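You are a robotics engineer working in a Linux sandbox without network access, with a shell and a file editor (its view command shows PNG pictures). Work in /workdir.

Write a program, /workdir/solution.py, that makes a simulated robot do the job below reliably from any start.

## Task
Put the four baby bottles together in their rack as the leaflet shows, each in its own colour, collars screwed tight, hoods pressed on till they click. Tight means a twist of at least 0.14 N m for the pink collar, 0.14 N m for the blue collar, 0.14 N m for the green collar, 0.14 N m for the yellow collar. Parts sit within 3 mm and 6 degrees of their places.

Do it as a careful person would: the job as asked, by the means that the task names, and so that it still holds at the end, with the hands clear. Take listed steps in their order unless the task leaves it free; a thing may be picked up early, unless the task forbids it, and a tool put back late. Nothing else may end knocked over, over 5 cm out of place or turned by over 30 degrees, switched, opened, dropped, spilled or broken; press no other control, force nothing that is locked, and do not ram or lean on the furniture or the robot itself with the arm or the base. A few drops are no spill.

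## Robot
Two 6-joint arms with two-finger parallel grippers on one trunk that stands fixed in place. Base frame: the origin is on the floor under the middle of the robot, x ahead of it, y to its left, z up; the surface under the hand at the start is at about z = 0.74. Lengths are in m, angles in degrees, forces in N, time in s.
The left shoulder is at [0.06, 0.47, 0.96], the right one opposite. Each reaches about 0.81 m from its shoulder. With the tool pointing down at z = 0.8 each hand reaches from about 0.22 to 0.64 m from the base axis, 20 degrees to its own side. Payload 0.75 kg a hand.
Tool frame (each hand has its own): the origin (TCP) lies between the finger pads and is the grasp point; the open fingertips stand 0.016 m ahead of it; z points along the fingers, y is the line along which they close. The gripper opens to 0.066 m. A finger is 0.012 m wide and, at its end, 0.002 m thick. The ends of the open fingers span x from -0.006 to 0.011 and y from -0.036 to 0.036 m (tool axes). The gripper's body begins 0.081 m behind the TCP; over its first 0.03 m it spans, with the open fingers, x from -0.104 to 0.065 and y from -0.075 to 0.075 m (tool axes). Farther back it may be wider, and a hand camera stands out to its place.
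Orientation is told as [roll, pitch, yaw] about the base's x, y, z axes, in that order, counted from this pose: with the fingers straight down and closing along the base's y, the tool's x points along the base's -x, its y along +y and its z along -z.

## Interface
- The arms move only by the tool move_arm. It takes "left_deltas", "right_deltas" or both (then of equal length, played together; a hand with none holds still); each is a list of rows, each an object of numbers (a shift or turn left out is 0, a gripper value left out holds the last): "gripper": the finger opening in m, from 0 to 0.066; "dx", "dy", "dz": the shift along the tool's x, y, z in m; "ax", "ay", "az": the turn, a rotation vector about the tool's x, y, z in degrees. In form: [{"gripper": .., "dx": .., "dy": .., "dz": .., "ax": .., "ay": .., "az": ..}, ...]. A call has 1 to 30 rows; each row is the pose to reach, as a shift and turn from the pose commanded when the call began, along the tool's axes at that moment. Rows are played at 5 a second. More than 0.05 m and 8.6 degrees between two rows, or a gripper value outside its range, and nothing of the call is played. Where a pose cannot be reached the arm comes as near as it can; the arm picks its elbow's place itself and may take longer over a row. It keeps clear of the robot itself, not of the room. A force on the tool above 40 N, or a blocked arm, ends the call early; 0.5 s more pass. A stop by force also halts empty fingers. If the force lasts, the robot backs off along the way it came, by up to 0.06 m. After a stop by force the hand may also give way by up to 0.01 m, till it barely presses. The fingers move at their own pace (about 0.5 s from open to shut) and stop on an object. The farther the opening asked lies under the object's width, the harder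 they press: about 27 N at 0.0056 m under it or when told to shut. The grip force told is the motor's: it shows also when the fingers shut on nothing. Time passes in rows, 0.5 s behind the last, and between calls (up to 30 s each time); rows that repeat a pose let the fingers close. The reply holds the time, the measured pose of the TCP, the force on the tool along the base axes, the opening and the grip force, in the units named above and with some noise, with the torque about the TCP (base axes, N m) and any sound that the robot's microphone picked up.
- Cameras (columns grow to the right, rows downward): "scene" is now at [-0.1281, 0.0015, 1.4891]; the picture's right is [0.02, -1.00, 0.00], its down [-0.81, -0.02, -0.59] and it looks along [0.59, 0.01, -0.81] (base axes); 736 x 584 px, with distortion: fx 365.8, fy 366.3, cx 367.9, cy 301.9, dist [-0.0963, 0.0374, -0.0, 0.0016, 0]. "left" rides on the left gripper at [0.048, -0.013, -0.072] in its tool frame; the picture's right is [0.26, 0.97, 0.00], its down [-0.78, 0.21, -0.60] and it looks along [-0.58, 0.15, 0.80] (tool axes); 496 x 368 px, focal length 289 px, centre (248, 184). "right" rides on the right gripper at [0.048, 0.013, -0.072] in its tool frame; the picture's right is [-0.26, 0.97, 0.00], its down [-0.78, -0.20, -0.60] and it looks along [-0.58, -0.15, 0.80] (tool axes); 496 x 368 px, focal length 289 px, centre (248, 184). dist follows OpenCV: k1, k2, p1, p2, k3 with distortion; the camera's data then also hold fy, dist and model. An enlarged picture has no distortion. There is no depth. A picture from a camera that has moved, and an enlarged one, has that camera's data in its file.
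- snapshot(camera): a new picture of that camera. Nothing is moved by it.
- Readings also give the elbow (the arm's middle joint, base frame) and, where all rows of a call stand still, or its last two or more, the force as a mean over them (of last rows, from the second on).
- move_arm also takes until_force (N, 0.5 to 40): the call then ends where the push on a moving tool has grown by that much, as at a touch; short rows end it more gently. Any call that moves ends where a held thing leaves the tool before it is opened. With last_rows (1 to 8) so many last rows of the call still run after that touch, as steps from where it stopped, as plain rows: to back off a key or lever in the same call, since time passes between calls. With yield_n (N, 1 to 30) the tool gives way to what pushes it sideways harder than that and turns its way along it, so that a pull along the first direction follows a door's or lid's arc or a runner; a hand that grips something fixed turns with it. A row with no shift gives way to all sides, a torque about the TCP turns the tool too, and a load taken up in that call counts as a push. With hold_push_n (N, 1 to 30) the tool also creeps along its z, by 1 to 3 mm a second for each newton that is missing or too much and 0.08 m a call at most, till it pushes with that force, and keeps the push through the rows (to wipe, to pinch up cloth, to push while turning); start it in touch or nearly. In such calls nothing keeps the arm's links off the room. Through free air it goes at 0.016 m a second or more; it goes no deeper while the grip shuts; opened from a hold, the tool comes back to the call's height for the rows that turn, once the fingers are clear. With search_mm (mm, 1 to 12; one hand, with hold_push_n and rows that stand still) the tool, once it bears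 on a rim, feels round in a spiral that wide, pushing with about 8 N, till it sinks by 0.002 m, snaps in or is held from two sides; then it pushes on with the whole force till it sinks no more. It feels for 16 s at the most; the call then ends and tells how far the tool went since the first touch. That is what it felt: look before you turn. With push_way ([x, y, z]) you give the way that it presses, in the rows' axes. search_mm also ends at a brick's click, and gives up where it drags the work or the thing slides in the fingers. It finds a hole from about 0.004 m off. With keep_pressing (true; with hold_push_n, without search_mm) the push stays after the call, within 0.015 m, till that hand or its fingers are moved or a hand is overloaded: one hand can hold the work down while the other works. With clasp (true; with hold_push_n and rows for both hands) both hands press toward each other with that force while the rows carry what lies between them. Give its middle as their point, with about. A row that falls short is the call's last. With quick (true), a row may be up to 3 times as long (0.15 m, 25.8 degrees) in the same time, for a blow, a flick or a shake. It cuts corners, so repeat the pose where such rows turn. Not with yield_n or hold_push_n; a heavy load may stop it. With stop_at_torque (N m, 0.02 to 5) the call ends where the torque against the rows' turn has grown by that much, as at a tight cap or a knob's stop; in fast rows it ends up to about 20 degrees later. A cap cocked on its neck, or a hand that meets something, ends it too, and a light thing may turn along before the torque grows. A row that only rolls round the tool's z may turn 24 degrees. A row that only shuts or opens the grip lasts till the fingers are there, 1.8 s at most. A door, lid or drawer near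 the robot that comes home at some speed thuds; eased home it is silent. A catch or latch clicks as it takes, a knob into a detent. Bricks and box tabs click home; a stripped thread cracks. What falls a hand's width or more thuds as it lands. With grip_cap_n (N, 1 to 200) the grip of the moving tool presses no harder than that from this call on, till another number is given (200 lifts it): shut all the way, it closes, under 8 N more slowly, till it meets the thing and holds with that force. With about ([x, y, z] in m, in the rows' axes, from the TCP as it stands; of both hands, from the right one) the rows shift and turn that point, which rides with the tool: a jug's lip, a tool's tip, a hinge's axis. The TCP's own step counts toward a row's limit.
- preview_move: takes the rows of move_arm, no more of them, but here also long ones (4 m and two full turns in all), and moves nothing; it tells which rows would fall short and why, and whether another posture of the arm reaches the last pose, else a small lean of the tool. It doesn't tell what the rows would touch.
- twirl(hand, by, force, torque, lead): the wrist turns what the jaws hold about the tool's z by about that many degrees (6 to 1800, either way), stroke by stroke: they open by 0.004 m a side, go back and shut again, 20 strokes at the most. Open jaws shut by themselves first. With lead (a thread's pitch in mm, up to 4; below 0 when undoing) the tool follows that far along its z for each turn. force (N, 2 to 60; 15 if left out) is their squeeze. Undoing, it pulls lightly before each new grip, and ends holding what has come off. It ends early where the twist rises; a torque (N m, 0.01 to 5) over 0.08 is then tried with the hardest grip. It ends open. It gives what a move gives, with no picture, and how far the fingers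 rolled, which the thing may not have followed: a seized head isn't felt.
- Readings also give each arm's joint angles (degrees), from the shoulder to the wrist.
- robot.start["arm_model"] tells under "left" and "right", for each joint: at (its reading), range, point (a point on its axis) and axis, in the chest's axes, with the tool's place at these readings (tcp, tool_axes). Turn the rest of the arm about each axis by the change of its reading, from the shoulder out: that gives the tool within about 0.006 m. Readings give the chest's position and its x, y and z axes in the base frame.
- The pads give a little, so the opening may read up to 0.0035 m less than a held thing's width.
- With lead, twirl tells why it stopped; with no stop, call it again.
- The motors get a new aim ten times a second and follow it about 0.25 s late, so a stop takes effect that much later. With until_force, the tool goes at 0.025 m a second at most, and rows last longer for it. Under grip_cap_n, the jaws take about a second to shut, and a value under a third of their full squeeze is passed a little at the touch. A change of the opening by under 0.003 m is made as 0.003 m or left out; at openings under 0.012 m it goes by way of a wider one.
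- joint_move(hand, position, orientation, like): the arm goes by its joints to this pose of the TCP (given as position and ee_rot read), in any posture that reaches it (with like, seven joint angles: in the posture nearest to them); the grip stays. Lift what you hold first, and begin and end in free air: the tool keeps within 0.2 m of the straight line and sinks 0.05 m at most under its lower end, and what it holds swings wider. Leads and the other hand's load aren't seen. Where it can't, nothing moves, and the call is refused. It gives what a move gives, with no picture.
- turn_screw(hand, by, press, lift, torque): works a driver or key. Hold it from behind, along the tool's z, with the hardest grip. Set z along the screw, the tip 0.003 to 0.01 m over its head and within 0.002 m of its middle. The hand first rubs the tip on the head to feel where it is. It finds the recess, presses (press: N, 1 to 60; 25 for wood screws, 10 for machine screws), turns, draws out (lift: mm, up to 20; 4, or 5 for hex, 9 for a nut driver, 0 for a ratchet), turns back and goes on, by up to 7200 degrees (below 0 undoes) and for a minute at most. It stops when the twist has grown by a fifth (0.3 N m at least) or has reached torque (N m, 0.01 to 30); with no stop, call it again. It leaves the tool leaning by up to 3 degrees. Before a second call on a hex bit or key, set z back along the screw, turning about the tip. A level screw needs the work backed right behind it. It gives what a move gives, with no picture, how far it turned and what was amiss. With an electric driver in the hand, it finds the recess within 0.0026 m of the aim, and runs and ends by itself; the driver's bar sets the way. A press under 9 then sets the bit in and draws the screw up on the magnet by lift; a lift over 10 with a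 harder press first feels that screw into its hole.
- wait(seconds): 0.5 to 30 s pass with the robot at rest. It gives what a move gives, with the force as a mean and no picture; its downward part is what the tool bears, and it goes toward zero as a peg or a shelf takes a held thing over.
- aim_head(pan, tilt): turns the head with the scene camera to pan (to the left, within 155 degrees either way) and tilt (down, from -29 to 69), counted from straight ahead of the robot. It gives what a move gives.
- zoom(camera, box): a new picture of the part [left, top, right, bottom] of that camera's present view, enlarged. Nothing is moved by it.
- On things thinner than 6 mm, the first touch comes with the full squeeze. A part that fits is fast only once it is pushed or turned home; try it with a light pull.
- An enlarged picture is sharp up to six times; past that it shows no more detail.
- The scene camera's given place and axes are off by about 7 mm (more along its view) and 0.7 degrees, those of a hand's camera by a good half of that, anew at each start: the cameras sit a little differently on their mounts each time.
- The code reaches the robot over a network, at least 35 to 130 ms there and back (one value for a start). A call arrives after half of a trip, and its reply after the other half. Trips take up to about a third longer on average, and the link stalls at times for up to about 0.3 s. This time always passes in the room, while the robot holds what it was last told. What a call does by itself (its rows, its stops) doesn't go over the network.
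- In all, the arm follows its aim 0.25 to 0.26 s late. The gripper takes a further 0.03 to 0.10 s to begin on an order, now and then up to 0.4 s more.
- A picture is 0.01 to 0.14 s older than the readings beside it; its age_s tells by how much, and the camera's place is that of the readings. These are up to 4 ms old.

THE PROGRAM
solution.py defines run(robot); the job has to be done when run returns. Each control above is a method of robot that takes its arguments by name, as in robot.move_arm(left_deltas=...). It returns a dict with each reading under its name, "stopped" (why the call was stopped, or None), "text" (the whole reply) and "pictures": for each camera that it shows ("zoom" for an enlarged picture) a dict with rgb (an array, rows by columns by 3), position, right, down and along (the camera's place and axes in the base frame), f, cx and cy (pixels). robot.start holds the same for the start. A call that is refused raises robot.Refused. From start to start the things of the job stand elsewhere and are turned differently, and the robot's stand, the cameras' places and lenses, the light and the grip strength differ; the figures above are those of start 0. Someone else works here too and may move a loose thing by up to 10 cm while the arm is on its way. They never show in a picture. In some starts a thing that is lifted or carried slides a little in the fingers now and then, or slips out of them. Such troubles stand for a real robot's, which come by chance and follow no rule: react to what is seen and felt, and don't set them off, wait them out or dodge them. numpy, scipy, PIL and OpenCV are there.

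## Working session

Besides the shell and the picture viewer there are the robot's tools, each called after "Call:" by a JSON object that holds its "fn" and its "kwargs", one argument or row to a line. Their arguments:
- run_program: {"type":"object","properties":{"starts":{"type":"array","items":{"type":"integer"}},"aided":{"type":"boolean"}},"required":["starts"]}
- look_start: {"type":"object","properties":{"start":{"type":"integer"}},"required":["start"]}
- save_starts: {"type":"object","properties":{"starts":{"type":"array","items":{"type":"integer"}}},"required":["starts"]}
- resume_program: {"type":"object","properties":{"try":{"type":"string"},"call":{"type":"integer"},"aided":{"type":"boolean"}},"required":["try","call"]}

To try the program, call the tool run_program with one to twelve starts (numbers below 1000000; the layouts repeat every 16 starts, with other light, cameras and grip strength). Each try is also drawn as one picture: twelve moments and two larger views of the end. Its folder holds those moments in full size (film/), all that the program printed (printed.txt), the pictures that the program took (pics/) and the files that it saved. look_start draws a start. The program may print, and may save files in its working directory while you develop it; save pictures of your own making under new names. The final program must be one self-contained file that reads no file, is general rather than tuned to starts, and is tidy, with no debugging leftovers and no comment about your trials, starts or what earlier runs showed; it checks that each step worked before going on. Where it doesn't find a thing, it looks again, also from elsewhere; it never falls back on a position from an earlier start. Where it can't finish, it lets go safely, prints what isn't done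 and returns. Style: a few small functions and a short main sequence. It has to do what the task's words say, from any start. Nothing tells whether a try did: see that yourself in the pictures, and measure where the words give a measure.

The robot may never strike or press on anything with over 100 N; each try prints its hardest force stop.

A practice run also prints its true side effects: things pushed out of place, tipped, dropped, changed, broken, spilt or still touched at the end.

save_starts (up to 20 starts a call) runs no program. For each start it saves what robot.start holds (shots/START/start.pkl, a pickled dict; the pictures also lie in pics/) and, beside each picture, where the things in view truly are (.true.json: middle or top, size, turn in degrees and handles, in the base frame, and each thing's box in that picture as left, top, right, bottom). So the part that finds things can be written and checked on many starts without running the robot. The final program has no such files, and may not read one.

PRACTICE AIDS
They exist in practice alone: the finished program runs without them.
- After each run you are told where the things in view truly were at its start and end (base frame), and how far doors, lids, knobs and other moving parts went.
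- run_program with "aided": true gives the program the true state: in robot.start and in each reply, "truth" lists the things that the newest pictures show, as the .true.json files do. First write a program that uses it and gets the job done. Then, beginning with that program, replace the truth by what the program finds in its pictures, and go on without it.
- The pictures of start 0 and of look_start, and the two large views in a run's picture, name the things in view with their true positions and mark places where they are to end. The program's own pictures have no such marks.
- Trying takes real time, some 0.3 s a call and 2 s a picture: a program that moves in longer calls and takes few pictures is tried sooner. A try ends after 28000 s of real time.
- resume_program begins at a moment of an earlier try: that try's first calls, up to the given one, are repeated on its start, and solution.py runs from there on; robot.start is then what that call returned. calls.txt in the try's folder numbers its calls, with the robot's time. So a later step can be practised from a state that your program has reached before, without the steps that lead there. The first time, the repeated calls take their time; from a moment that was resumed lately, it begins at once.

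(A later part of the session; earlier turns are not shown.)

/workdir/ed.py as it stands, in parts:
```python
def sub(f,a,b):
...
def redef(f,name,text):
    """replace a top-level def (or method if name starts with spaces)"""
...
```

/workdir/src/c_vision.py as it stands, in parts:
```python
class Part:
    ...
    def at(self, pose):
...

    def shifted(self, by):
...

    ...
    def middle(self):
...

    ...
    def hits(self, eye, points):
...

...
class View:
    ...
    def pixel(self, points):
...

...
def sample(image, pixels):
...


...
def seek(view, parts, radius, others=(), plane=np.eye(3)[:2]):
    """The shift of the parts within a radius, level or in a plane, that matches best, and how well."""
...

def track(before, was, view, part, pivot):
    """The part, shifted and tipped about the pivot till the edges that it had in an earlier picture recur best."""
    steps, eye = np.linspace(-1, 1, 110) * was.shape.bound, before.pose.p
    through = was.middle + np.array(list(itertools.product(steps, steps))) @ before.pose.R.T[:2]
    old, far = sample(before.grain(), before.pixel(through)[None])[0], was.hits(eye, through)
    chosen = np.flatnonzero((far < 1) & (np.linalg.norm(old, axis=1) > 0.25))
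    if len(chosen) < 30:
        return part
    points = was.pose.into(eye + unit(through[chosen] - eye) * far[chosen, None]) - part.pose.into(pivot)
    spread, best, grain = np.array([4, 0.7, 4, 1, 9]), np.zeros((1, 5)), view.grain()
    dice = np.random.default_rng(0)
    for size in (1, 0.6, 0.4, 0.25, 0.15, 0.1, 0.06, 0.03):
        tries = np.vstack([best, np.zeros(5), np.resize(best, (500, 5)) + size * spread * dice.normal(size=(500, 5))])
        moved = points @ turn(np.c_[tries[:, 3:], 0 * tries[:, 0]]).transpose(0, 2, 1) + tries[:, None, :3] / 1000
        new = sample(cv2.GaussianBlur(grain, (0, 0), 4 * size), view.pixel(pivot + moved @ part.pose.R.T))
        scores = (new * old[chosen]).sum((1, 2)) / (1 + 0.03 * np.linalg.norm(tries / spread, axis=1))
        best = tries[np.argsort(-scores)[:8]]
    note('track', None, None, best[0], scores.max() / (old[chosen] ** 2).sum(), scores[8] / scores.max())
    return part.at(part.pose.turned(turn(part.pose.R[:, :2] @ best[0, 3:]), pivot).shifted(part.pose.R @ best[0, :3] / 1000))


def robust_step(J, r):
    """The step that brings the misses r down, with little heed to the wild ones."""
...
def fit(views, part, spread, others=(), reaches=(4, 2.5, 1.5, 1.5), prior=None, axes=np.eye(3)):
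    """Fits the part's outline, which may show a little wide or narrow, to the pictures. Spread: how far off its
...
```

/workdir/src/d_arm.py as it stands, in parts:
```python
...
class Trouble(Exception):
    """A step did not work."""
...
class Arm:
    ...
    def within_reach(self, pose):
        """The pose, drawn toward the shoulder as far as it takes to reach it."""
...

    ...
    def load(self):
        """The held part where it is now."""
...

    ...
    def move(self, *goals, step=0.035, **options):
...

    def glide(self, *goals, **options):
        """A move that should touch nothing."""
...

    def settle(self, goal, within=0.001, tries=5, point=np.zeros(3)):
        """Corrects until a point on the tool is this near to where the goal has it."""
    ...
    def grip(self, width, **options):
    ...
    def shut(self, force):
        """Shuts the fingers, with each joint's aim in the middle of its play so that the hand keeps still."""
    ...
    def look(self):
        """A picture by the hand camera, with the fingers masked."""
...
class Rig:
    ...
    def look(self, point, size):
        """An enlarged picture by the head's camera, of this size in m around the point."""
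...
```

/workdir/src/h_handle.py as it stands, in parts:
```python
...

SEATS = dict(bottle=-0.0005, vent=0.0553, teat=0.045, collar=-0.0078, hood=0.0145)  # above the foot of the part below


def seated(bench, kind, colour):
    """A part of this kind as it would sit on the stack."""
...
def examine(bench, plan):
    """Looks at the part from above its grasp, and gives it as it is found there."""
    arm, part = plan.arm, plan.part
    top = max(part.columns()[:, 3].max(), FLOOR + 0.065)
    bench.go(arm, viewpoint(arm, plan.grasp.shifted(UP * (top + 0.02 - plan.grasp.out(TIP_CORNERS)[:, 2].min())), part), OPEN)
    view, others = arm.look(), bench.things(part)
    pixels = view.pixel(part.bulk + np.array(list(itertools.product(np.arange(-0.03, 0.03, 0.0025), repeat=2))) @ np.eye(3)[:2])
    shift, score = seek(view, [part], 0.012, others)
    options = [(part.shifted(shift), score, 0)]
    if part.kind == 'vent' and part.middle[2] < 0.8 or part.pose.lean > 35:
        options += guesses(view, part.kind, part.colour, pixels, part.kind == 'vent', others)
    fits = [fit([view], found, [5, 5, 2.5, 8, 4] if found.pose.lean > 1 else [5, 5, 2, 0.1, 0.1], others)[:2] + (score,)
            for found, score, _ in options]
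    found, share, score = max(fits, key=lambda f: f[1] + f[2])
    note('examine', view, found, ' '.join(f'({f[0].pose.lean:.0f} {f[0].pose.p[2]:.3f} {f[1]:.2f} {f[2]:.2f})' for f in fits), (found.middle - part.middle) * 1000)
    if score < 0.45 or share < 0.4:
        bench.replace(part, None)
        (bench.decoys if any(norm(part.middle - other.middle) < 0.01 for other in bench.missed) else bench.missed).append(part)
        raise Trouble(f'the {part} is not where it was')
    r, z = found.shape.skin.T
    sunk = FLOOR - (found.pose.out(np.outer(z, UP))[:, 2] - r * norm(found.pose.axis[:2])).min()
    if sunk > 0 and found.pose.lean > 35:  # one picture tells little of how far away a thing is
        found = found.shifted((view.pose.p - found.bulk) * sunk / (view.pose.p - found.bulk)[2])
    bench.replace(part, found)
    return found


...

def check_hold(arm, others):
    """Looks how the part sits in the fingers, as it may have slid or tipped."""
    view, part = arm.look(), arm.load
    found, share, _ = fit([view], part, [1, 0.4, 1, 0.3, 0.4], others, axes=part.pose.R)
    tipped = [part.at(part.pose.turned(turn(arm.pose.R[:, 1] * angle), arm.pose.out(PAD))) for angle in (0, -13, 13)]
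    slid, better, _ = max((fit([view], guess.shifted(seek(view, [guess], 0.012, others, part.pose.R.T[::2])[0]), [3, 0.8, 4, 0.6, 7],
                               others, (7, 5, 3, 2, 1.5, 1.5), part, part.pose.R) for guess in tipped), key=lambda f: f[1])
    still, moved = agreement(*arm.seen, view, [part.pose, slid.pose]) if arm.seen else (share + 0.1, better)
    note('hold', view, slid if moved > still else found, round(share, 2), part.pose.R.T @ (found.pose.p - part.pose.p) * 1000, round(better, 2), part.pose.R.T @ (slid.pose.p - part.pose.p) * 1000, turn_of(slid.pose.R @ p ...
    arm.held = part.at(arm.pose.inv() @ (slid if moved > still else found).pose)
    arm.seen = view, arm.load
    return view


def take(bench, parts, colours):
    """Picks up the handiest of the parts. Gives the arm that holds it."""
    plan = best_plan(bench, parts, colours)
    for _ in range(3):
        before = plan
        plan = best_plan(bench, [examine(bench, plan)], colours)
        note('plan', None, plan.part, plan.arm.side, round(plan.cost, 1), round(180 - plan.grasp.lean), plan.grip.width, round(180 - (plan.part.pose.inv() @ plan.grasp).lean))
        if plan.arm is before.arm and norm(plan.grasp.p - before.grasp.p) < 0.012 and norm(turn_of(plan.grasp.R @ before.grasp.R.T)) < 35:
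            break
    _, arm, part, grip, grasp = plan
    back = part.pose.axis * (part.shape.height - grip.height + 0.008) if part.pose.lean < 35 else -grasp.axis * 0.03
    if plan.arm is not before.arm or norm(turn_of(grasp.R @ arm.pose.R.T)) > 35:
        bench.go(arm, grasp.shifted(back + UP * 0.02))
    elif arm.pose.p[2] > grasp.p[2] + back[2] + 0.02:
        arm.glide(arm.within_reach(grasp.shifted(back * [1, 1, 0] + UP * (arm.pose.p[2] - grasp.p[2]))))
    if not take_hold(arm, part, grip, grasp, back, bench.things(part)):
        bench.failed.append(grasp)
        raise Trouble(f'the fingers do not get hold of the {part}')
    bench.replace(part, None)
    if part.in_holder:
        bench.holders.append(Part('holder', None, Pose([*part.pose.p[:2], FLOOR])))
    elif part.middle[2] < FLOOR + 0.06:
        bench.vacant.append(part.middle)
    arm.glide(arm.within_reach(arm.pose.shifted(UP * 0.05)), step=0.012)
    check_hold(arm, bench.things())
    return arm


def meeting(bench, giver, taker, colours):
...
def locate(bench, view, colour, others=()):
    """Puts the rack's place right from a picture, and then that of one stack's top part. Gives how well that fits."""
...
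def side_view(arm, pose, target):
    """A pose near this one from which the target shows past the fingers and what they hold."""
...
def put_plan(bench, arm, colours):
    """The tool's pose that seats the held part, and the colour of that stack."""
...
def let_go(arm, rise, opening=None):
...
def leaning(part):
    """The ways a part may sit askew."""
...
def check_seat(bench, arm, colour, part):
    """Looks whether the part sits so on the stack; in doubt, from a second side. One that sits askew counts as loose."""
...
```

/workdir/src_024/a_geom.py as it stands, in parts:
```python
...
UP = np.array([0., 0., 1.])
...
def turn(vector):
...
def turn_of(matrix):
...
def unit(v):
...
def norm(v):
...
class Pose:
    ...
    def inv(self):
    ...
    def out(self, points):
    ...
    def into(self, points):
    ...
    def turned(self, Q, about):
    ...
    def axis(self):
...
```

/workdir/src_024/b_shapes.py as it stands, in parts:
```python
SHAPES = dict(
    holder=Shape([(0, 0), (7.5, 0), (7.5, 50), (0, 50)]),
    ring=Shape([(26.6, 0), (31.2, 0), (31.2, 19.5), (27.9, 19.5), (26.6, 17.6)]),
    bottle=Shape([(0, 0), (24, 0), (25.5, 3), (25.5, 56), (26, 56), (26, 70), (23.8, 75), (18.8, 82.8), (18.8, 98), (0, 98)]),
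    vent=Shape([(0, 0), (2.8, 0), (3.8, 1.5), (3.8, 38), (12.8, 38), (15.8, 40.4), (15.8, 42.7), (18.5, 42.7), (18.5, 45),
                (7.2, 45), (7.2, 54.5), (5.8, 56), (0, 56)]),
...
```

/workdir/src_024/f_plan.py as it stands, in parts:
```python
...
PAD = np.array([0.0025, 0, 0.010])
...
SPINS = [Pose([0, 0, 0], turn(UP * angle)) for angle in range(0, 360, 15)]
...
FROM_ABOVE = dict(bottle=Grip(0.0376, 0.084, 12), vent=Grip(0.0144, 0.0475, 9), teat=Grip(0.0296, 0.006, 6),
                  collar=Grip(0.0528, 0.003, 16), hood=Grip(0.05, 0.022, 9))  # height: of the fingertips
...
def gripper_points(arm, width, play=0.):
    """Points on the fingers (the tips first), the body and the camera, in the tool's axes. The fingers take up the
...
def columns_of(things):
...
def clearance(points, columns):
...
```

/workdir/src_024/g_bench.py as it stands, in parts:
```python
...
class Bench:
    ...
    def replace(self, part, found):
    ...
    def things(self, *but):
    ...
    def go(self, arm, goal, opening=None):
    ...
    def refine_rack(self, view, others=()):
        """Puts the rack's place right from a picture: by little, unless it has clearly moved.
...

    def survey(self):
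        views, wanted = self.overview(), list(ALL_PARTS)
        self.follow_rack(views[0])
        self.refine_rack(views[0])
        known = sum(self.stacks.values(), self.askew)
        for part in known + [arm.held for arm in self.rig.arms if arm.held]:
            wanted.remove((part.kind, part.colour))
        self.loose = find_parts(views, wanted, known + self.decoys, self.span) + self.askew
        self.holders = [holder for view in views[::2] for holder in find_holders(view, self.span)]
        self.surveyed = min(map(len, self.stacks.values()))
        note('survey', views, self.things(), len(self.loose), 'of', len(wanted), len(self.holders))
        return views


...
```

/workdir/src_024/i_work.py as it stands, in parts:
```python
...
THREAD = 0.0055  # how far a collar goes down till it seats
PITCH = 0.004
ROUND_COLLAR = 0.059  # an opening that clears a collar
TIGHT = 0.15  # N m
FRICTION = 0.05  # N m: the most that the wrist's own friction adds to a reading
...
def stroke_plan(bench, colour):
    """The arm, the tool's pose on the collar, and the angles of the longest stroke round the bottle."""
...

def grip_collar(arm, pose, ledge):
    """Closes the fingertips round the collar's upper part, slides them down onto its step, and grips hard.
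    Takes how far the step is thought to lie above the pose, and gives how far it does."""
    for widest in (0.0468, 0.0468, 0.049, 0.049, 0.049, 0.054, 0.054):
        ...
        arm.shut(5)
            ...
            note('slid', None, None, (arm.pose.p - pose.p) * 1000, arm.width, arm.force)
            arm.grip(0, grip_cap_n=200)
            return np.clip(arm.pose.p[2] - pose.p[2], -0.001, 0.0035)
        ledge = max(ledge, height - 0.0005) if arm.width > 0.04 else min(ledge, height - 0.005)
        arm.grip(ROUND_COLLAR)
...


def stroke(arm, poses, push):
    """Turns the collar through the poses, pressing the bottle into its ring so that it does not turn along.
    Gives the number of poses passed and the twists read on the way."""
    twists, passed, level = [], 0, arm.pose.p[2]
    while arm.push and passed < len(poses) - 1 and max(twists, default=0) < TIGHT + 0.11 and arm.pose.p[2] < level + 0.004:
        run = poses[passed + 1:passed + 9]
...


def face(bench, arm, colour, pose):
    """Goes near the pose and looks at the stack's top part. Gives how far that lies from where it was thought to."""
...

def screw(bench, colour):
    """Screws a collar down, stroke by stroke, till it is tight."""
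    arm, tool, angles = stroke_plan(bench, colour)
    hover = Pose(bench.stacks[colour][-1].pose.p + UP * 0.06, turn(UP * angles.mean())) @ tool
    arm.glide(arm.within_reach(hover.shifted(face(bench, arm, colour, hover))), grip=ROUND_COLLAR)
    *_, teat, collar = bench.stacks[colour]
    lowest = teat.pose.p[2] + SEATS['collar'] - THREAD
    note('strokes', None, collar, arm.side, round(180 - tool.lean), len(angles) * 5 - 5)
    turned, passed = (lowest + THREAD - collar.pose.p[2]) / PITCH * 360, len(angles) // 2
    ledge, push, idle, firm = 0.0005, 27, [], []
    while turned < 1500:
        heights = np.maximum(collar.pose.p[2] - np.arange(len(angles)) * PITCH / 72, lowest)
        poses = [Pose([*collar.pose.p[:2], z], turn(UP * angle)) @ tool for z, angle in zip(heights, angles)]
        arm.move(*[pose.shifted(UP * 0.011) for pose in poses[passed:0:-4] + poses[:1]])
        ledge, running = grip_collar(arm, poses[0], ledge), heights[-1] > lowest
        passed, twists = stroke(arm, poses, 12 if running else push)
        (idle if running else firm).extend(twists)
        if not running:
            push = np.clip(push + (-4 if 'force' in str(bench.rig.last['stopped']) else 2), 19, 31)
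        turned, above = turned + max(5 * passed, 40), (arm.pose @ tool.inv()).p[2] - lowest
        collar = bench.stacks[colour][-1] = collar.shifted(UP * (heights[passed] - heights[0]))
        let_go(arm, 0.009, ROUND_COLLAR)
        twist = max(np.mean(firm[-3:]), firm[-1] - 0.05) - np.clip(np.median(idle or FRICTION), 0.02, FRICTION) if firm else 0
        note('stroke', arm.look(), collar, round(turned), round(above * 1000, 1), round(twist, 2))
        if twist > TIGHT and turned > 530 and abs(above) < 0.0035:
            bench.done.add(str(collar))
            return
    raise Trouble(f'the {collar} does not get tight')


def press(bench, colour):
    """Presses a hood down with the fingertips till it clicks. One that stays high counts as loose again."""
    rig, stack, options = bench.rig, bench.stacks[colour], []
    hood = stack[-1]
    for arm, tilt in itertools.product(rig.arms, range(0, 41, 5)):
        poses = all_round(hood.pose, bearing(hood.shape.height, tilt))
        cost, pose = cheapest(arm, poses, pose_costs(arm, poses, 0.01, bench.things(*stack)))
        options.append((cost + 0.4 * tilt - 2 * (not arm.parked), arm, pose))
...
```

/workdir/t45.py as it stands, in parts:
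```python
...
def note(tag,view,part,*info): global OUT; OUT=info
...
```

View /workdir/v/a.png

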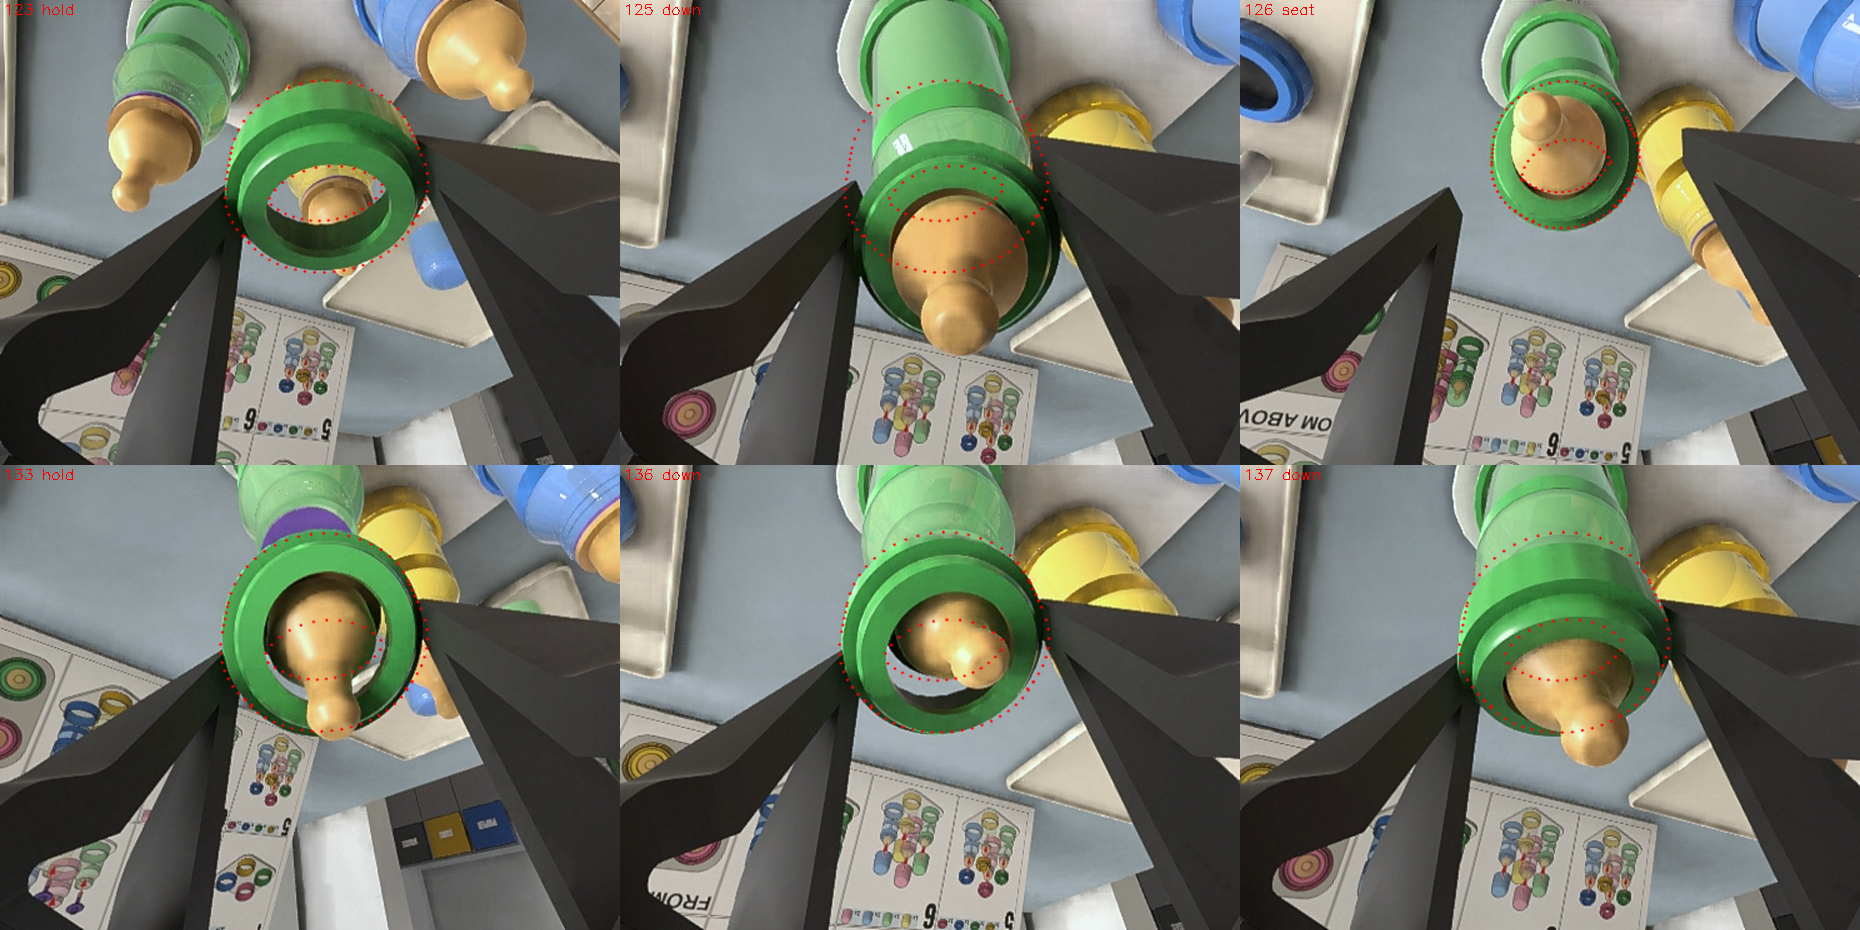

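```bash
cd /workdir && python3 - <<'E'
from ed import *
redef('c_', 'track', '''
def track(before, was, view, part, pivot):
    """The part, shifted and tipped about the pivot till the edges that it had in an earlier picture recur best."""
    steps, eye = np.linspace(-1, 1, 110) * was.shape.bound, before.pose.p
    through = was.middle + np.array(list(itertools.product(steps, steps))) @ before.pose.R.T[:2]
    old, far = sample(before.grain(), before.pixel(through)[None])[0], was.hits(eye, through)
    chosen = (far < 1) & (np.linalg.norm(old, axis=1) > 0.25)
    if chosen.sum() < 30:
        return part
    points = was.pose.into(eye + unit(through[chosen] - eye) * far[chosen, None]) - part.pose.into(pivot)
    spread = np.array([4, 0.8, 4, 1.5, 9])  # mm along the part's axes and degrees of lean
    best, grain, dice = np.zeros((1, 5)), view.grain(), np.random.default_rng(0)
    for size in (1.2, 0.7, 0.45, 0.3, 0.2, 0.12, 0.07, 0.03):
        tries = np.vstack([np.zeros(5), best, np.resize(best, (500, 5)) + size * spread * dice.normal(size=(500, 5))])
        moved = points @ turn(np.c_[tries[:, 3:], 0 * tries[:, 0]]).transpose(0, 2, 1) + tries[:, None, :3] / 1000
        new = sample(cv2.GaussianBlur(grain, (0, 0), 4 * size), view.pixel(pivot + moved @ part.pose.R.T))
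        scores = (new * old[chosen]).sum((1, 2)) / (1 + 0.03 * np.linalg.norm(tries / spread, axis=1))
        best = tries[np.argsort(-scores)[:8]]
    step = best[0] * (scores[0] < 0.92 * scores.max())
    note('track', None, None, best[0], round(scores.max() / (old[chosen] ** 2).sum(), 2), round(scores[0] / scores.max(), 2), 'MOVED' * int(step.any()))
    return part.at(part.pose.turned(turn(part.pose.R[:, :2] @ step[3:]), pivot).shifted(part.pose.R @ step[:3] / 1000))
''')
redef('h_', 'check_hold', '''
def watch_load(arm):
    """Looks whether the held part has slid or tipped in the fingers since the last look."""
    view = arm.look()
    if arm.seen:
        arm.held = arm.held.at(arm.pose.inv() @ track(*arm.seen, view, arm.load, arm.pose.out(PAD)).pose)
    arm.seen = view, arm.load
    return view


def check_hold(arm, others):
    """Looks how the part sits in the fingers."""
    first, view, part = not arm.seen, watch_load(arm), arm.load
    found, share, _ = fit([view], part, [1, 0.4, 1, 0.3, 0.4], others, axes=part.pose.R)
    slid = part.shifted(seek(view, [part], 0.012, others, part.pose.R.T[::2])[0])
    slid, better, _ = fit([view], slid, [3, 0.6, 4, 0.6, 5], others, (7, 5, 3, 2, 1.5, 1.5), part, part.pose.R)
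    note('hold', view, found, round(share, 2), part.pose.R.T @ (found.pose.p - part.pose.p) * 1000, round(better, 2), part.pose.R.T @ (slid.pose.p - part.pose.p) * 1000, turn_of(slid.pose.R @ part.pose.R.T) @ part.pose.R, arm.width)
    arm.held = part.at(arm.pose.inv() @ (slid if better > share + (0.15 if first else 0.35) else found).pose)
    arm.seen = view, arm.load
    return view
''')
sub('h_', '''    arm.glide(arm.within_reach(arm.pose.shifted(UP * 0.05)), step=0.012)
    check_hold(arm, bench.things())
    return arm
''', '''    check_hold(arm, bench.things())
    arm.glide(arm.within_reach(arm.pose.shifted(UP * (OVER_NECK if cocked else 0.05))), step=0.012)
    return arm
''')
sub('h_', '''    bench.replace(part, None)
    if part.in_holder:''', '''    cocked = part.kind == 'collar' and part in bench.askew  # lifted far, it would take the teat along
    bench.replace(part, None)
    if part.in_holder:''')
sub('h_', '''hood=0.0145)  # above the foot of the part below
''', '''hood=0.0145)  # above the foot of the part below
OVER_NECK = 0.014  # so far above its seat, a collar is clear of the teat's flange
''')
sub('h_', '''    if part.kind == 'vent' and part.middle[2] < 0.8 or part.pose.lean > 35:''', '''    if part in bench.askew:
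        options += [(option.shifted(shift), score, 0) for option in leaning(part) for shift, score in [seek(view, [option], 0.008, others)]]
    elif part.kind == 'vent' or part.pose.lean > 35:''')
redef('h_', 'put', '''
def bring(bench, arm, pose, colour):
    """Carries the held part to its stack, looks at both, and goes right above. Gives the pose that seats the part."""
    foot = (pose @ arm.held.pose).p
    top = columns_of(thing for thing in bench.things() if norm((thing.middle - foot)[:2]) < 0.25)[:, 3].max()
    bench.go(arm, side_view(arm, pose.shifted(UP * (top + 0.015 - foot[2])), bench.stacks[colour][-1]))
    locate(bench, check_hold(arm, bench.things()), colour, [arm.load])
    pose, clear = put_plan(bench, arm, [colour])[0], columns_of(bench.stacks[colour])[:, 3].max() + 0.006 - foot[2]
    arm.glide(arm.within_reach(pose.shifted(UP * (arm.pose.p[2] - pose.p[2]))), pose.shifted(UP * clear), step=0.02)
    return pose, clear


def put(bench, arm, colours):
    """Sets the held part on the stack where it belongs."""
    kind, (pose, colour) = arm.held.kind, put_plan(bench, arm, colours)
    there = kind == 'collar' and norm(arm.load.pose.p - (pose @ arm.held.pose).p) < 2 * OVER_NECK
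    pose, clear = (pose, OVER_NECK) if there else bring(bench, arm, pose, colour)
    fingers, stack = pose.out(gripper_points(arm, arm.width)), columns_of(bench.stacks[colour])
    drop = next(height for height in np.arange(0, 1, 0.001) if clearance(fingers + UP * height, stack) > 0.0015)
    bench.rig.clicked = False
    lower(arm, pose.shifted(UP * drop), clear - drop, 0 if drop else 3)
    let_go(arm, max(SHAPES[kind].height - FROM_ABOVE[kind].height, 0.02) + 0.015)
    if not check_seat(bench, arm, colour, seated(bench, kind, colour)):
        raise Trouble(f'the {kind} does not sit on the {colour} stack')
    bench.refine_rack(arm.view)
''')
sub('h_', "and goes right above. Gives the pose that seats the part.\"\"\"", "and goes right above.\n    Gives the tool's pose that seats the part, and the height above that.\"\"\"")
redef('h_', 'lower', '''
def push_on(arm, goal, level, push):
    """Lowers the held part, and pushes lightly. Gives whether its foot has come down to the level."""
    arm.move(goal.shifted(UP * min(arm.pose.p[2] - goal.p[2], 0.01)), step=0.005)
    if arm.load.pose.p[2] - level < 0.015:
        arm.move(goal, step=0.005)
        arm.move(goal, goal, push=push)
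    note('down', arm.look(), arm.load, (arm.load.pose.p - (goal @ arm.held.pose).p) * 1000, arm.force)
    return arm.load.pose.p[2] - level < 0.004


def ease_on(arm, goal, level, push):
    """As push_on, but bit by bit: a collar tips in the fingers where one side lands on a rim, and is moved that way."""
    lean = arm.load.pose.lean
    for height in (0.007, 0.003, 0, 0, 0):
        arm.move(goal.shifted(UP * height), step=0.004)
        if not height:
            arm.move(goal, goal, push=push + 4 * (lean > 4.5))
        watch_load(arm)
        before, lean, above = lean, arm.load.pose.lean, arm.load.pose.p[2] - level
        note('down', arm.view, arm.load, height, (arm.pose.p - goal.p) * 1000, round(above * 1000, 1), arm.load.pose.axis[:2] * 57.3, arm.force)
        if above > height + 0.006:
            break
        if lean > max(4.5, before + 2 if height else 0):
            arm.move(arm.pose.shifted(UP * 0.003))
            goal = goal.shifted(-0.002 * unit(arm.load.pose.axis * [1, 1, 0]))
            arm.settle(goal.shifted(UP * (above + 0.003)), 0.001, 2)
        elif not height:
            return above < 0.004
    return False


def lower(arm, pose, clear, push):
    """Lowers the held part from this height till the tool has its pose. If it lands on a rim, tries round about."""
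    seat, collar = (pose @ arm.held.pose).p, arm.held.kind == 'collar'
    start = min(clear, OVER_NECK) if collar else clear
    if start < clear:
        arm.settle(pose.shifted(UP * clear), 0.002, 2)
        arm.move(pose.shifted(UP * start), step=0.006)
    for aside in (np.zeros(3), *(0.003 * spin.R[:, 0] for spin in SPINS[::4])):
        goal = pose.shifted(seat + aside - (pose @ arm.held.pose).p)
        arm.settle(goal.shifted(UP * start), 0.0008, 4, arm.held.pose.p)
        note('above', None, None, (arm.load.pose.p - seat) * 1000)
        if (ease_on if collar else push_on)(arm, goal, seat[2], push):
            return
        start = arm.load.pose.p[2] - seat[2] + 0.005
        arm.move(goal.shifted(UP * start), step=0.005)
        watch_load(arm)
        if arm.load.pose.lean > (12 if collar else 6):
            break
    arm.move(pose.shifted(UP * (max(start, OVER_NECK) if collar else clear)), step=0.01)
    raise Trouble(f'the {arm.held} does not go down')
''')
E
grep -n "def put_plan" -A12 src/h_handle.py | head -5
```

```text
249:def put_plan(bench, arm, colours):
250-    """The tool's pose that seats the held part, and the colour of that stack."""
251-    options = []
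252-    for colour in (c for c in colours if arm.held.colour in (c, arm.held.kind)):
253-        poses, costs = put_costs(bench, arm, arm.held.kind, colour, arm.held.pose.inv())
```

```bash
cd /workdir && python3 - <<'E'
from ed import *
sub('h_', '''    if part in bench.askew:
        options += [(option.shifted(shift), score, 0) for option in leaning(part) for shift, score in [seek(view, [option], 0.008, others)]]
    elif part.kind == 'vent' or part.pose.lean > 35:''', '''    if part not in bench.askew and (part.kind == 'vent' or part.pose.lean > 35):''')
sub('h_', '''    fits = [fit([view], found, [5, 5, 2.5, 8, 4] if found.pose.lean > 1 else [5, 5, 2, 0.1, 0.1], others)[:2] + (score,)
            for found, score, _ in options]''', '''    upright, aslant = ([3, 3, 2, 8, 8],) * 2 if part in bench.askew else ([5, 5, 2, 0.1, 0.1], [5, 5, 2.5, 8, 4])
    fits = [fit([view], found, aslant if found.pose.lean > 1 else upright, others)[:2] + (score,) for found, score, _ in options]''')
redef('h_', 'bring', '''
def bring(bench, arm, pose, colour):
    """Carries the held part to its stack, looks at both, and goes right above. Gives the height above its seat."""
    foot = (pose @ arm.held.pose).p
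    top = columns_of(thing for thing in bench.things() if norm((thing.middle - foot)[:2]) < 0.25)[:, 3].max()
    bench.go(arm, side_view(arm, pose.shifted(UP * (top + 0.015 - foot[2])), bench.stacks[colour][-1]))
    locate(bench, check_hold(arm, bench.things()), colour, [arm.load])
    pose, clear = put_plan(bench, arm, [colour])[0], columns_of(bench.stacks[colour])[:, 3].max() + 0.006 - foot[2]
    arm.glide(arm.within_reach(pose.shifted(UP * (arm.pose.p[2] - pose.p[2]))), pose.shifted(UP * clear), step=0.02)
    if arm.held.kind != 'collar':
        return clear
    arm.settle(pose.shifted(UP * clear), 0.002, 2)
    arm.move(pose.shifted(UP * OVER_NECK), step=0.006)
    return OVER_NECK
''')
redef('h_', 'put', '''
def put(bench, arm, colours):
    """Sets the held part on the stack where it belongs."""
    kind, (pose, colour) = arm.held.kind, put_plan(bench, arm, colours)
    there = kind == 'collar' and norm(arm.load.pose.p - (pose @ arm.held.pose).p) < 2 * OVER_NECK
    bench.rig.clicked = False
    lower(bench, arm, colour, OVER_NECK if there else bring(bench, arm, pose, colour))
    let_go(arm, max(SHAPES[kind].height - FROM_ABOVE[kind].height, 0.02) + 0.015)
    if not check_seat(bench, arm, colour, seated(bench, kind, colour)):
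        raise Trouble(f'the {kind} does not sit on the {colour} stack')
    bench.refine_rack(arm.view)
''')
redef('h_', 'lower', '''
def lower(bench, arm, colour, clear):
    """Lowers the held part from this height onto its seat, or as near as the fingers can follow it.
    If it lands on a rim, tries round about."""
    stack, down = columns_of(bench.stacks[colour]), ease_on if arm.held.kind == 'collar' else push_on
    for aside in (np.zeros(3), *(0.003 * spin.R[:, 0] for spin in SPINS[::4])):
        pose = put_plan(bench, arm, [colour])[0]
        fingers, seat = pose.out(gripper_points(arm, arm.width)), (pose @ arm.held.pose).p
        drop = next(height for height in np.arange(0, 1, 0.001) if clearance(fingers + UP * height, stack) > 0.0015)
        arm.settle(pose.shifted(aside + UP * clear), 0.0008, 4, arm.held.pose.p)
        note('above', None, None, (arm.load.pose.p - seat) * 1000)
        if down(arm, pose.shifted(aside + UP * drop), seat[2] + drop, 0 if drop else 3):
            return
        clear = max(arm.load.pose.p[2] - seat[2] + 0.006, OVER_NECK)
        arm.move(arm.pose.shifted(UP * (seat[2] + clear - arm.load.pose.p[2])), step=0.005)
        watch_load(arm)
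    raise Trouble(f'the {arm.held} does not go down')
''')
sub('h_', "def take(bench", "def take(bench")
redef('i_', 'grip_collar', '''
def find_ledge(arm, pose, ledge):
    """Closes the fingertips lightly round the collar's upper part and slides them down onto its step.
    Takes how far the step is thought to lie above the pose, and gives how far it does."""
    for widest in (0.0468, 0.0468, 0.049, 0.049, 0.049, 0.054, 0.054):
        arm.settle(pose.shifted(UP * (ledge + 0.003)), 0.0018)
        arm.shut(5)
        height = arm.pose.p[2] - pose.p[2]
        note('ledge', None, None, round(ledge * 1000, 1), (arm.pose.p - pose.p) * 1000, arm.width, arm.force)
        if 0.04 < arm.width < widest:
            arm.move(*[pose.shifted(UP * max(height - 0.0055, 0))] * 2, push=12)
            note('slid', None, None, (arm.pose.p - pose.p) * 1000, arm.width, arm.force)
            return arm.pose.p[2] - pose.p[2]
        ledge = max(ledge, height - 0.0005) if arm.width > 0.04 else min(ledge - 0.0005, height - 0.006)
        arm.grip(ROUND_COLLAR)
    raise Trouble('the fingers do not find the collar\\'s step')
''')
redef('i_', 'screw', '''
def screw(bench, colour):
    """Screws a collar down, stroke by stroke, till it is tight. One that sits cocked counts as loose again."""
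    arm, tool, angles = stroke_plan(bench, colour)
    hover = Pose(bench.stacks[colour][-1].pose.p + UP * 0.06, turn(UP * angles.mean())) @ tool
    arm.glide(arm.within_reach(hover.shifted(face(bench, arm, colour, hover))), grip=ROUND_COLLAR)
    *_, teat, collar = stack = bench.stacks[colour]
    start, end = teat.pose.p[2] + SEATS['collar'] - np.array([0, THREAD])
    note('strokes', None, collar, arm.side, round(180 - tool.lean), len(angles) * 5 - 5)
    turned, passed = (start - collar.pose.p[2]) / PITCH * 360, len(angles) // 2
    ledge, push, idle, firm = 0.0005, 27, [], []
    for _ in range(int(1100 / np.ptp(angles)) + 5):
        heights = np.maximum(start - (turned + angles[0] - angles) * PITCH / 360, end)
        poses = [Pose([*collar.pose.p[:2], z], turn(UP * angle)) @ tool for z, angle in zip(heights, angles)]
        arm.move(*[pose.shifted(UP * 0.011) for pose in poses[passed:0:-4] + poses[:1]])
        ledge, running = find_ledge(arm, poses[0], np.clip(ledge, -0.001, 0.003)), heights[-1] > end
        if ledge > 0.0045:  # it has not gone down as far as it was turned
            let_go(arm, 0.009, ROUND_COLLAR)
            if heights[0] + ledge > start + 0.0045:
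                bench.askew.append(stack.pop().at(Pose([*collar.pose.p[:2], start + 0.002])))
                raise Trouble(f'the {collar} sits cocked')
            turned, passed, ledge = max(start - heights[0] - ledge + 0.0015, 0) / PITCH * 360, 0, 0.0015
            continue
        passed, twists = stroke(arm, poses, 12 if running else push)
        (idle if running else firm).extend(twists)
        if not running:
            push = np.clip(push + (-4 if 'force' in str(bench.rig.last['stopped']) else 2), 19, 31)
        turned, above = turned + max(5 * passed, 40), (arm.pose @ tool.inv()).p[2] - end
        stack[-1] = collar.at(Pose([*collar.pose.p[:2], heights[passed]]))
        let_go(arm, 0.009, ROUND_COLLAR)
        twist = max(np.mean(firm[-3:]), firm[-1] - 0.05) - np.clip(np.median(idle or FRICTION), 0.02, FRICTION) if firm else 0
        note('stroke', arm.look(), stack[-1], round(turned), round(above * 1000, 1), round(twist, 2))
        if twist > TIGHT and turned > 530 and abs(above) < 0.0035:
            bench.done.add(str(collar))
            return
    raise Trouble(f'the {collar} does not get tight')
''')
sub('i_', '''    twists, passed, level = [], 0, arm.pose.p[2]
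''', '''    arm.grip(0, grip_cap_n=200)
    twists, passed, level = [], 0, arm.pose.p[2]
''')
sub('g_', '''    def survey(self):
''', '''    def check_stacks(self, view):
        """Takes parts off the books that no longer show on their stacks."""
        def shows(part):
            return seek(view, [part], 0.008, self.things(part))[1] > 0.55

        doubtful = [stack for stack in self.stacks.values() if len(stack) > 1 and not shows(stack[-1])]
        for stack in doubtful if len(doubtful) < 3 else []:
            while len(stack) > 1 and not shows(stack[-1]):
                note('gone', None, stack[-1])
                self.done.discard(str(stack.pop()))

    def survey(self):
''')
sub('g_', '''        known = sum(self.stacks.values(), self.askew)
''', '''        if not self.askew:
            self.check_stacks(views[0])
        known = sum(self.stacks.values(), self.askew)
''')
E
grep -h "slid" runs/024_start2*/log.txt runs/024_start46/log.txt runs/021_*/log.txt | sed 's/.*slid *\[//; s/\].*//' | awk '{print int($3+10.5)-10}' | sort -n | uniq -c; grep -h " stroke " runs/024_start2*/log.txt runs/024_start46/log.txt | cut -d' ' -f5- | tr '\n' ';'
```

```text
      1 -2
      1 -1
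     43 0
     51 1
     18 2
     10 3
      1 4
      1 6
      1 7
yellow collar 240 4.5 0 ;yellow collar 480 1.7 0 ;yellow collar 720 1 0.15 ;blue collar 240 3.9 0 ;blue collar 480 1.7 0 ;blue collar 640 0.4 0.17 ;pink collar 240 3.1 0 ;pink collar 480 0.5 0 ;pink collar 600 -0 0.18 ;green collar 240 6.2 0 ;green collar 480 0.8 0 ;green collar 720 -0.1 0.16 ;yellow collar 240 4.9 0 ;yellow collar 480 2.4 0 ;yellow collar 720 1.6 0.17 ;green collar 240 4 0 ;green collar 480 1 0 ;green collar 600 0 0.19 ;blue collar 240 4.1 0 ;blue collar 280 9.9 0 ;blue collar 520 1.4 0 ;blue collar 760 0.5 0.15 ;pink collar 240 3.2 0 ;pink collar 480 0.4 0 ;pink collar 720 -0.3 0.16 ;green collar 120 2.2 0 ;green collar 240 4.3 0 ;green collar 360 3.1 0 ;green collar 480 1.7 0 ;green collar 600 0.1 0.01 ;green collar 720 -0.4 0.16 ;pink collar 240 4.3 0 ;pink collar 480 1.6 0 ;pink collar 720 0.8 0.16 ;blue collar 240 3 0 ;blue collar 480 0.4 0 ;blue collar 600 -0 0.2 ;yellow collar 160 4.3 0 ;yellow collar 320 2.4 0 ;yellow collar 480 0.7 0 ;yellow collar 520 2.3 0 ;yellow collar 640 0.4 0.21 ;
```

```bash
cd /workdir && grep -B3 -A3 -E "slid +\[[-0-9.]+ [-0-9.]+ [4-9]\." runs/024_start2*/log.txt runs/024_start46/log.txt runs/021_*/log.txt | cut -c6-170; sed -n '333,346p' runs/024_start22/log.txt | cut -c1-150;  sed -n '422,440p' runs/024_start46/log.txt | cut -c1-150
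```

```text
024_start22/log.txt-849s c637  ledge  1 [2.4 2.2 6.9] 0.0417 [-1.5 -3.5 1.7] 
024_start22/log.txt-   ! move_arm [] stopped in row 2 (right hand): the held thing left the tool; the commanded pose is now the measured one
024_start22/log.txt-   ? stopped in row 2 (right hand): the held thing left the tool; the commanded pose is now the measured one
024_start22/log.txt:850s c638  slid  [3.0 1.5 7.0] 0.0364 [-3.4 -5.0 -0.7] 
024_start22/log.txt-854s c643 #152 stroke blue collar 280 9.9 0 
024_start22/log.txt-860s c648  ledge  3.5 [1.1 1.0 10.6] 0.0267 [-1.8 -1.1 -0.5] 
024_start22/log.txt-870s c653  ledge  3.5 [0.1 1.5 7.0] 0.0358 [1.3 2.0 -1.4] 

021_start17/log.txt-1319s c906  ledge  [0.087 -0.304 0.546] 0.051 [-2.8 -3.0 0.2] 
021_start17/log.txt-1324s c912  ledge  [-1.1 -0.4 4.6] 0.0484 [0.3 0.1 -2.4] 
021_start17/log.txt-   ! move_arm [] stopped in row 1 (right hand): the held thing left the tool; the commanded pose is now the measured one
021_start17/log.txt:1325s c913  slid  [-1.1 -1.0 5.9] 0.0439 [-6.0 -8.1 -1.8] 
021_start17/log.txt-1330s c917  stroke  400 6 0.01 
021_start17/log.txt-1334s c921  ledge  [-0.311 -0.614 0.246] 0.051 [1.8 2.7 2.1] 
021_start17/log.txt-1340s c927  ledge  [-0.8 0.3 3.1] 0.0507 [-2.3 -1.0 0.8] 
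821s c619  turn  40 12 [-0.839 -0.139 1.257] 0.01 [-0.045 0.003 -0.007] [5.5 6.2 6.7] 0.0444 12 
824s c623 #151 stroke blue collar 240 4.1 0 
839s c629  ledge  1 [1.0 1.4 7.0] 0.0361 [-0.3 -1.6 0.7] 
845s c633  ledge  1 [-0.6 1.4 8.1] 0.0277 [-0.400 -0.500 -0.400] 
849s c637  ledge  1 [2.4 2.2 6.9] 0.0417 [-1.5 -3.5 1.7] 
   ! move_arm [] stopped in row 2 (right hand): the held thing left the tool; the commanded pose is now the measured one
   ? stopped in row 2 (right hand): the held thing left the tool; the commanded pose is now the measured one
850s c638  slid  [3.0 1.5 7.0] 0.0364 [-3.4 -5.0 -0.7] 
854s c643 #152 stroke blue collar 280 9.9 0 
860s c648  ledge  3.5 [1.1 1.0 10.6] 0.0267 [-1.8 -1.1 -0.5] 
870s c653  ledge  3.5 [0.1 1.5 7.0] 0.0358 [1.3 2.0 -1.4] 
879s c659  ledge  2 [0.7 1.8 7.0] 0.0358 [-1.8 -1.3 -1.0] 
885s c664  ledge  2 [0.8 2.3 5.1] 0.044 [1.3 2.3 -0.1] 
887s c665  slid  [-0.055 -0.964 1.133] 0.044 [1.9 3.4 19.9] 
1108s c846  turn  16 12 [-0.166 0.443 0.432] 0.1 [-0.205 0.042 -0.083] [-6.4 6.5 14.7] 0.0445 12 
1110s c847  turn  24 12 [0.164 -0.159 0.563] 0.11 [-0.298 0.020 -0.085] [-7.1 6.3 13.9] 0.0445 12 
1114s c851 #178 stroke yellow collar 480 0.7 0 
1122s c855  ledge  0.6 [-1.4 -0.3 3.0] 0.0452 [-1.7 2.3 -0.1] 
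1124s c856  slid  [-0.216 -0.134 0.471] 0.0456 [3.0 -3.7 18.7] 
   ! move_arm [] stopped in row 6 (left hand): the force on the tool passed its limit at 40 N (the readings are from after the stop); the commanded po
   ? stops so far: 1, the hardest at 40 N
   ? stopped in row 6 (left hand): the force on the tool passed its limit at 40 N (the readings are from after the stop); the commanded pose is now th
1126s c858  turn  0 27 [-0.7 0.8 2.3] 0.01 [0.268 -0.028 -0.035] [-7.9 7.7 -0.3] 0.0445 0 
1129s c862 #179 stroke yellow collar 520 2.3 0 
1136s c867  ledge  0.5 [0.2 0.2 6.5] 0.0286 [-2.6 4.1 -1.1] 
1141s c871  ledge  0.5 [0.4 -1.5 6.6] 0.0289 [-1.3 2.6 -0.3] 
1145s c875  ledge  0.5 [0.6 -0.3 2.4] 0.0452 [5.3 -5.6 1.9] 
1147s c876  slid  [-0.896 0.540 0.234] 0.0452 [7.1 -8.1 20.4] 
1150s c878  turn  0 23 [-2.6 0.4 0.3] 0.21 [0.233 0.056 -0.233] [8.1 -9.6 18.0] 0.0445 23 
1152s c879  turn  8 23 [-2.8 2.5 0.6] 0.16 [-0.018 -0.083 -0.154] [1.4 -2.7 15.8] 0.0445 23 
1154s c880  turn  16 23 [-0.6 1.8 0.4] 0.3 [-0.387 -0.018 -0.270] [-4.6 5.4 22.6] 0.0445 23 
1157s c884 #180 stroke yellow collar 640 0.4 0.21 
== hood t=1157 call 884 cpu 71
```

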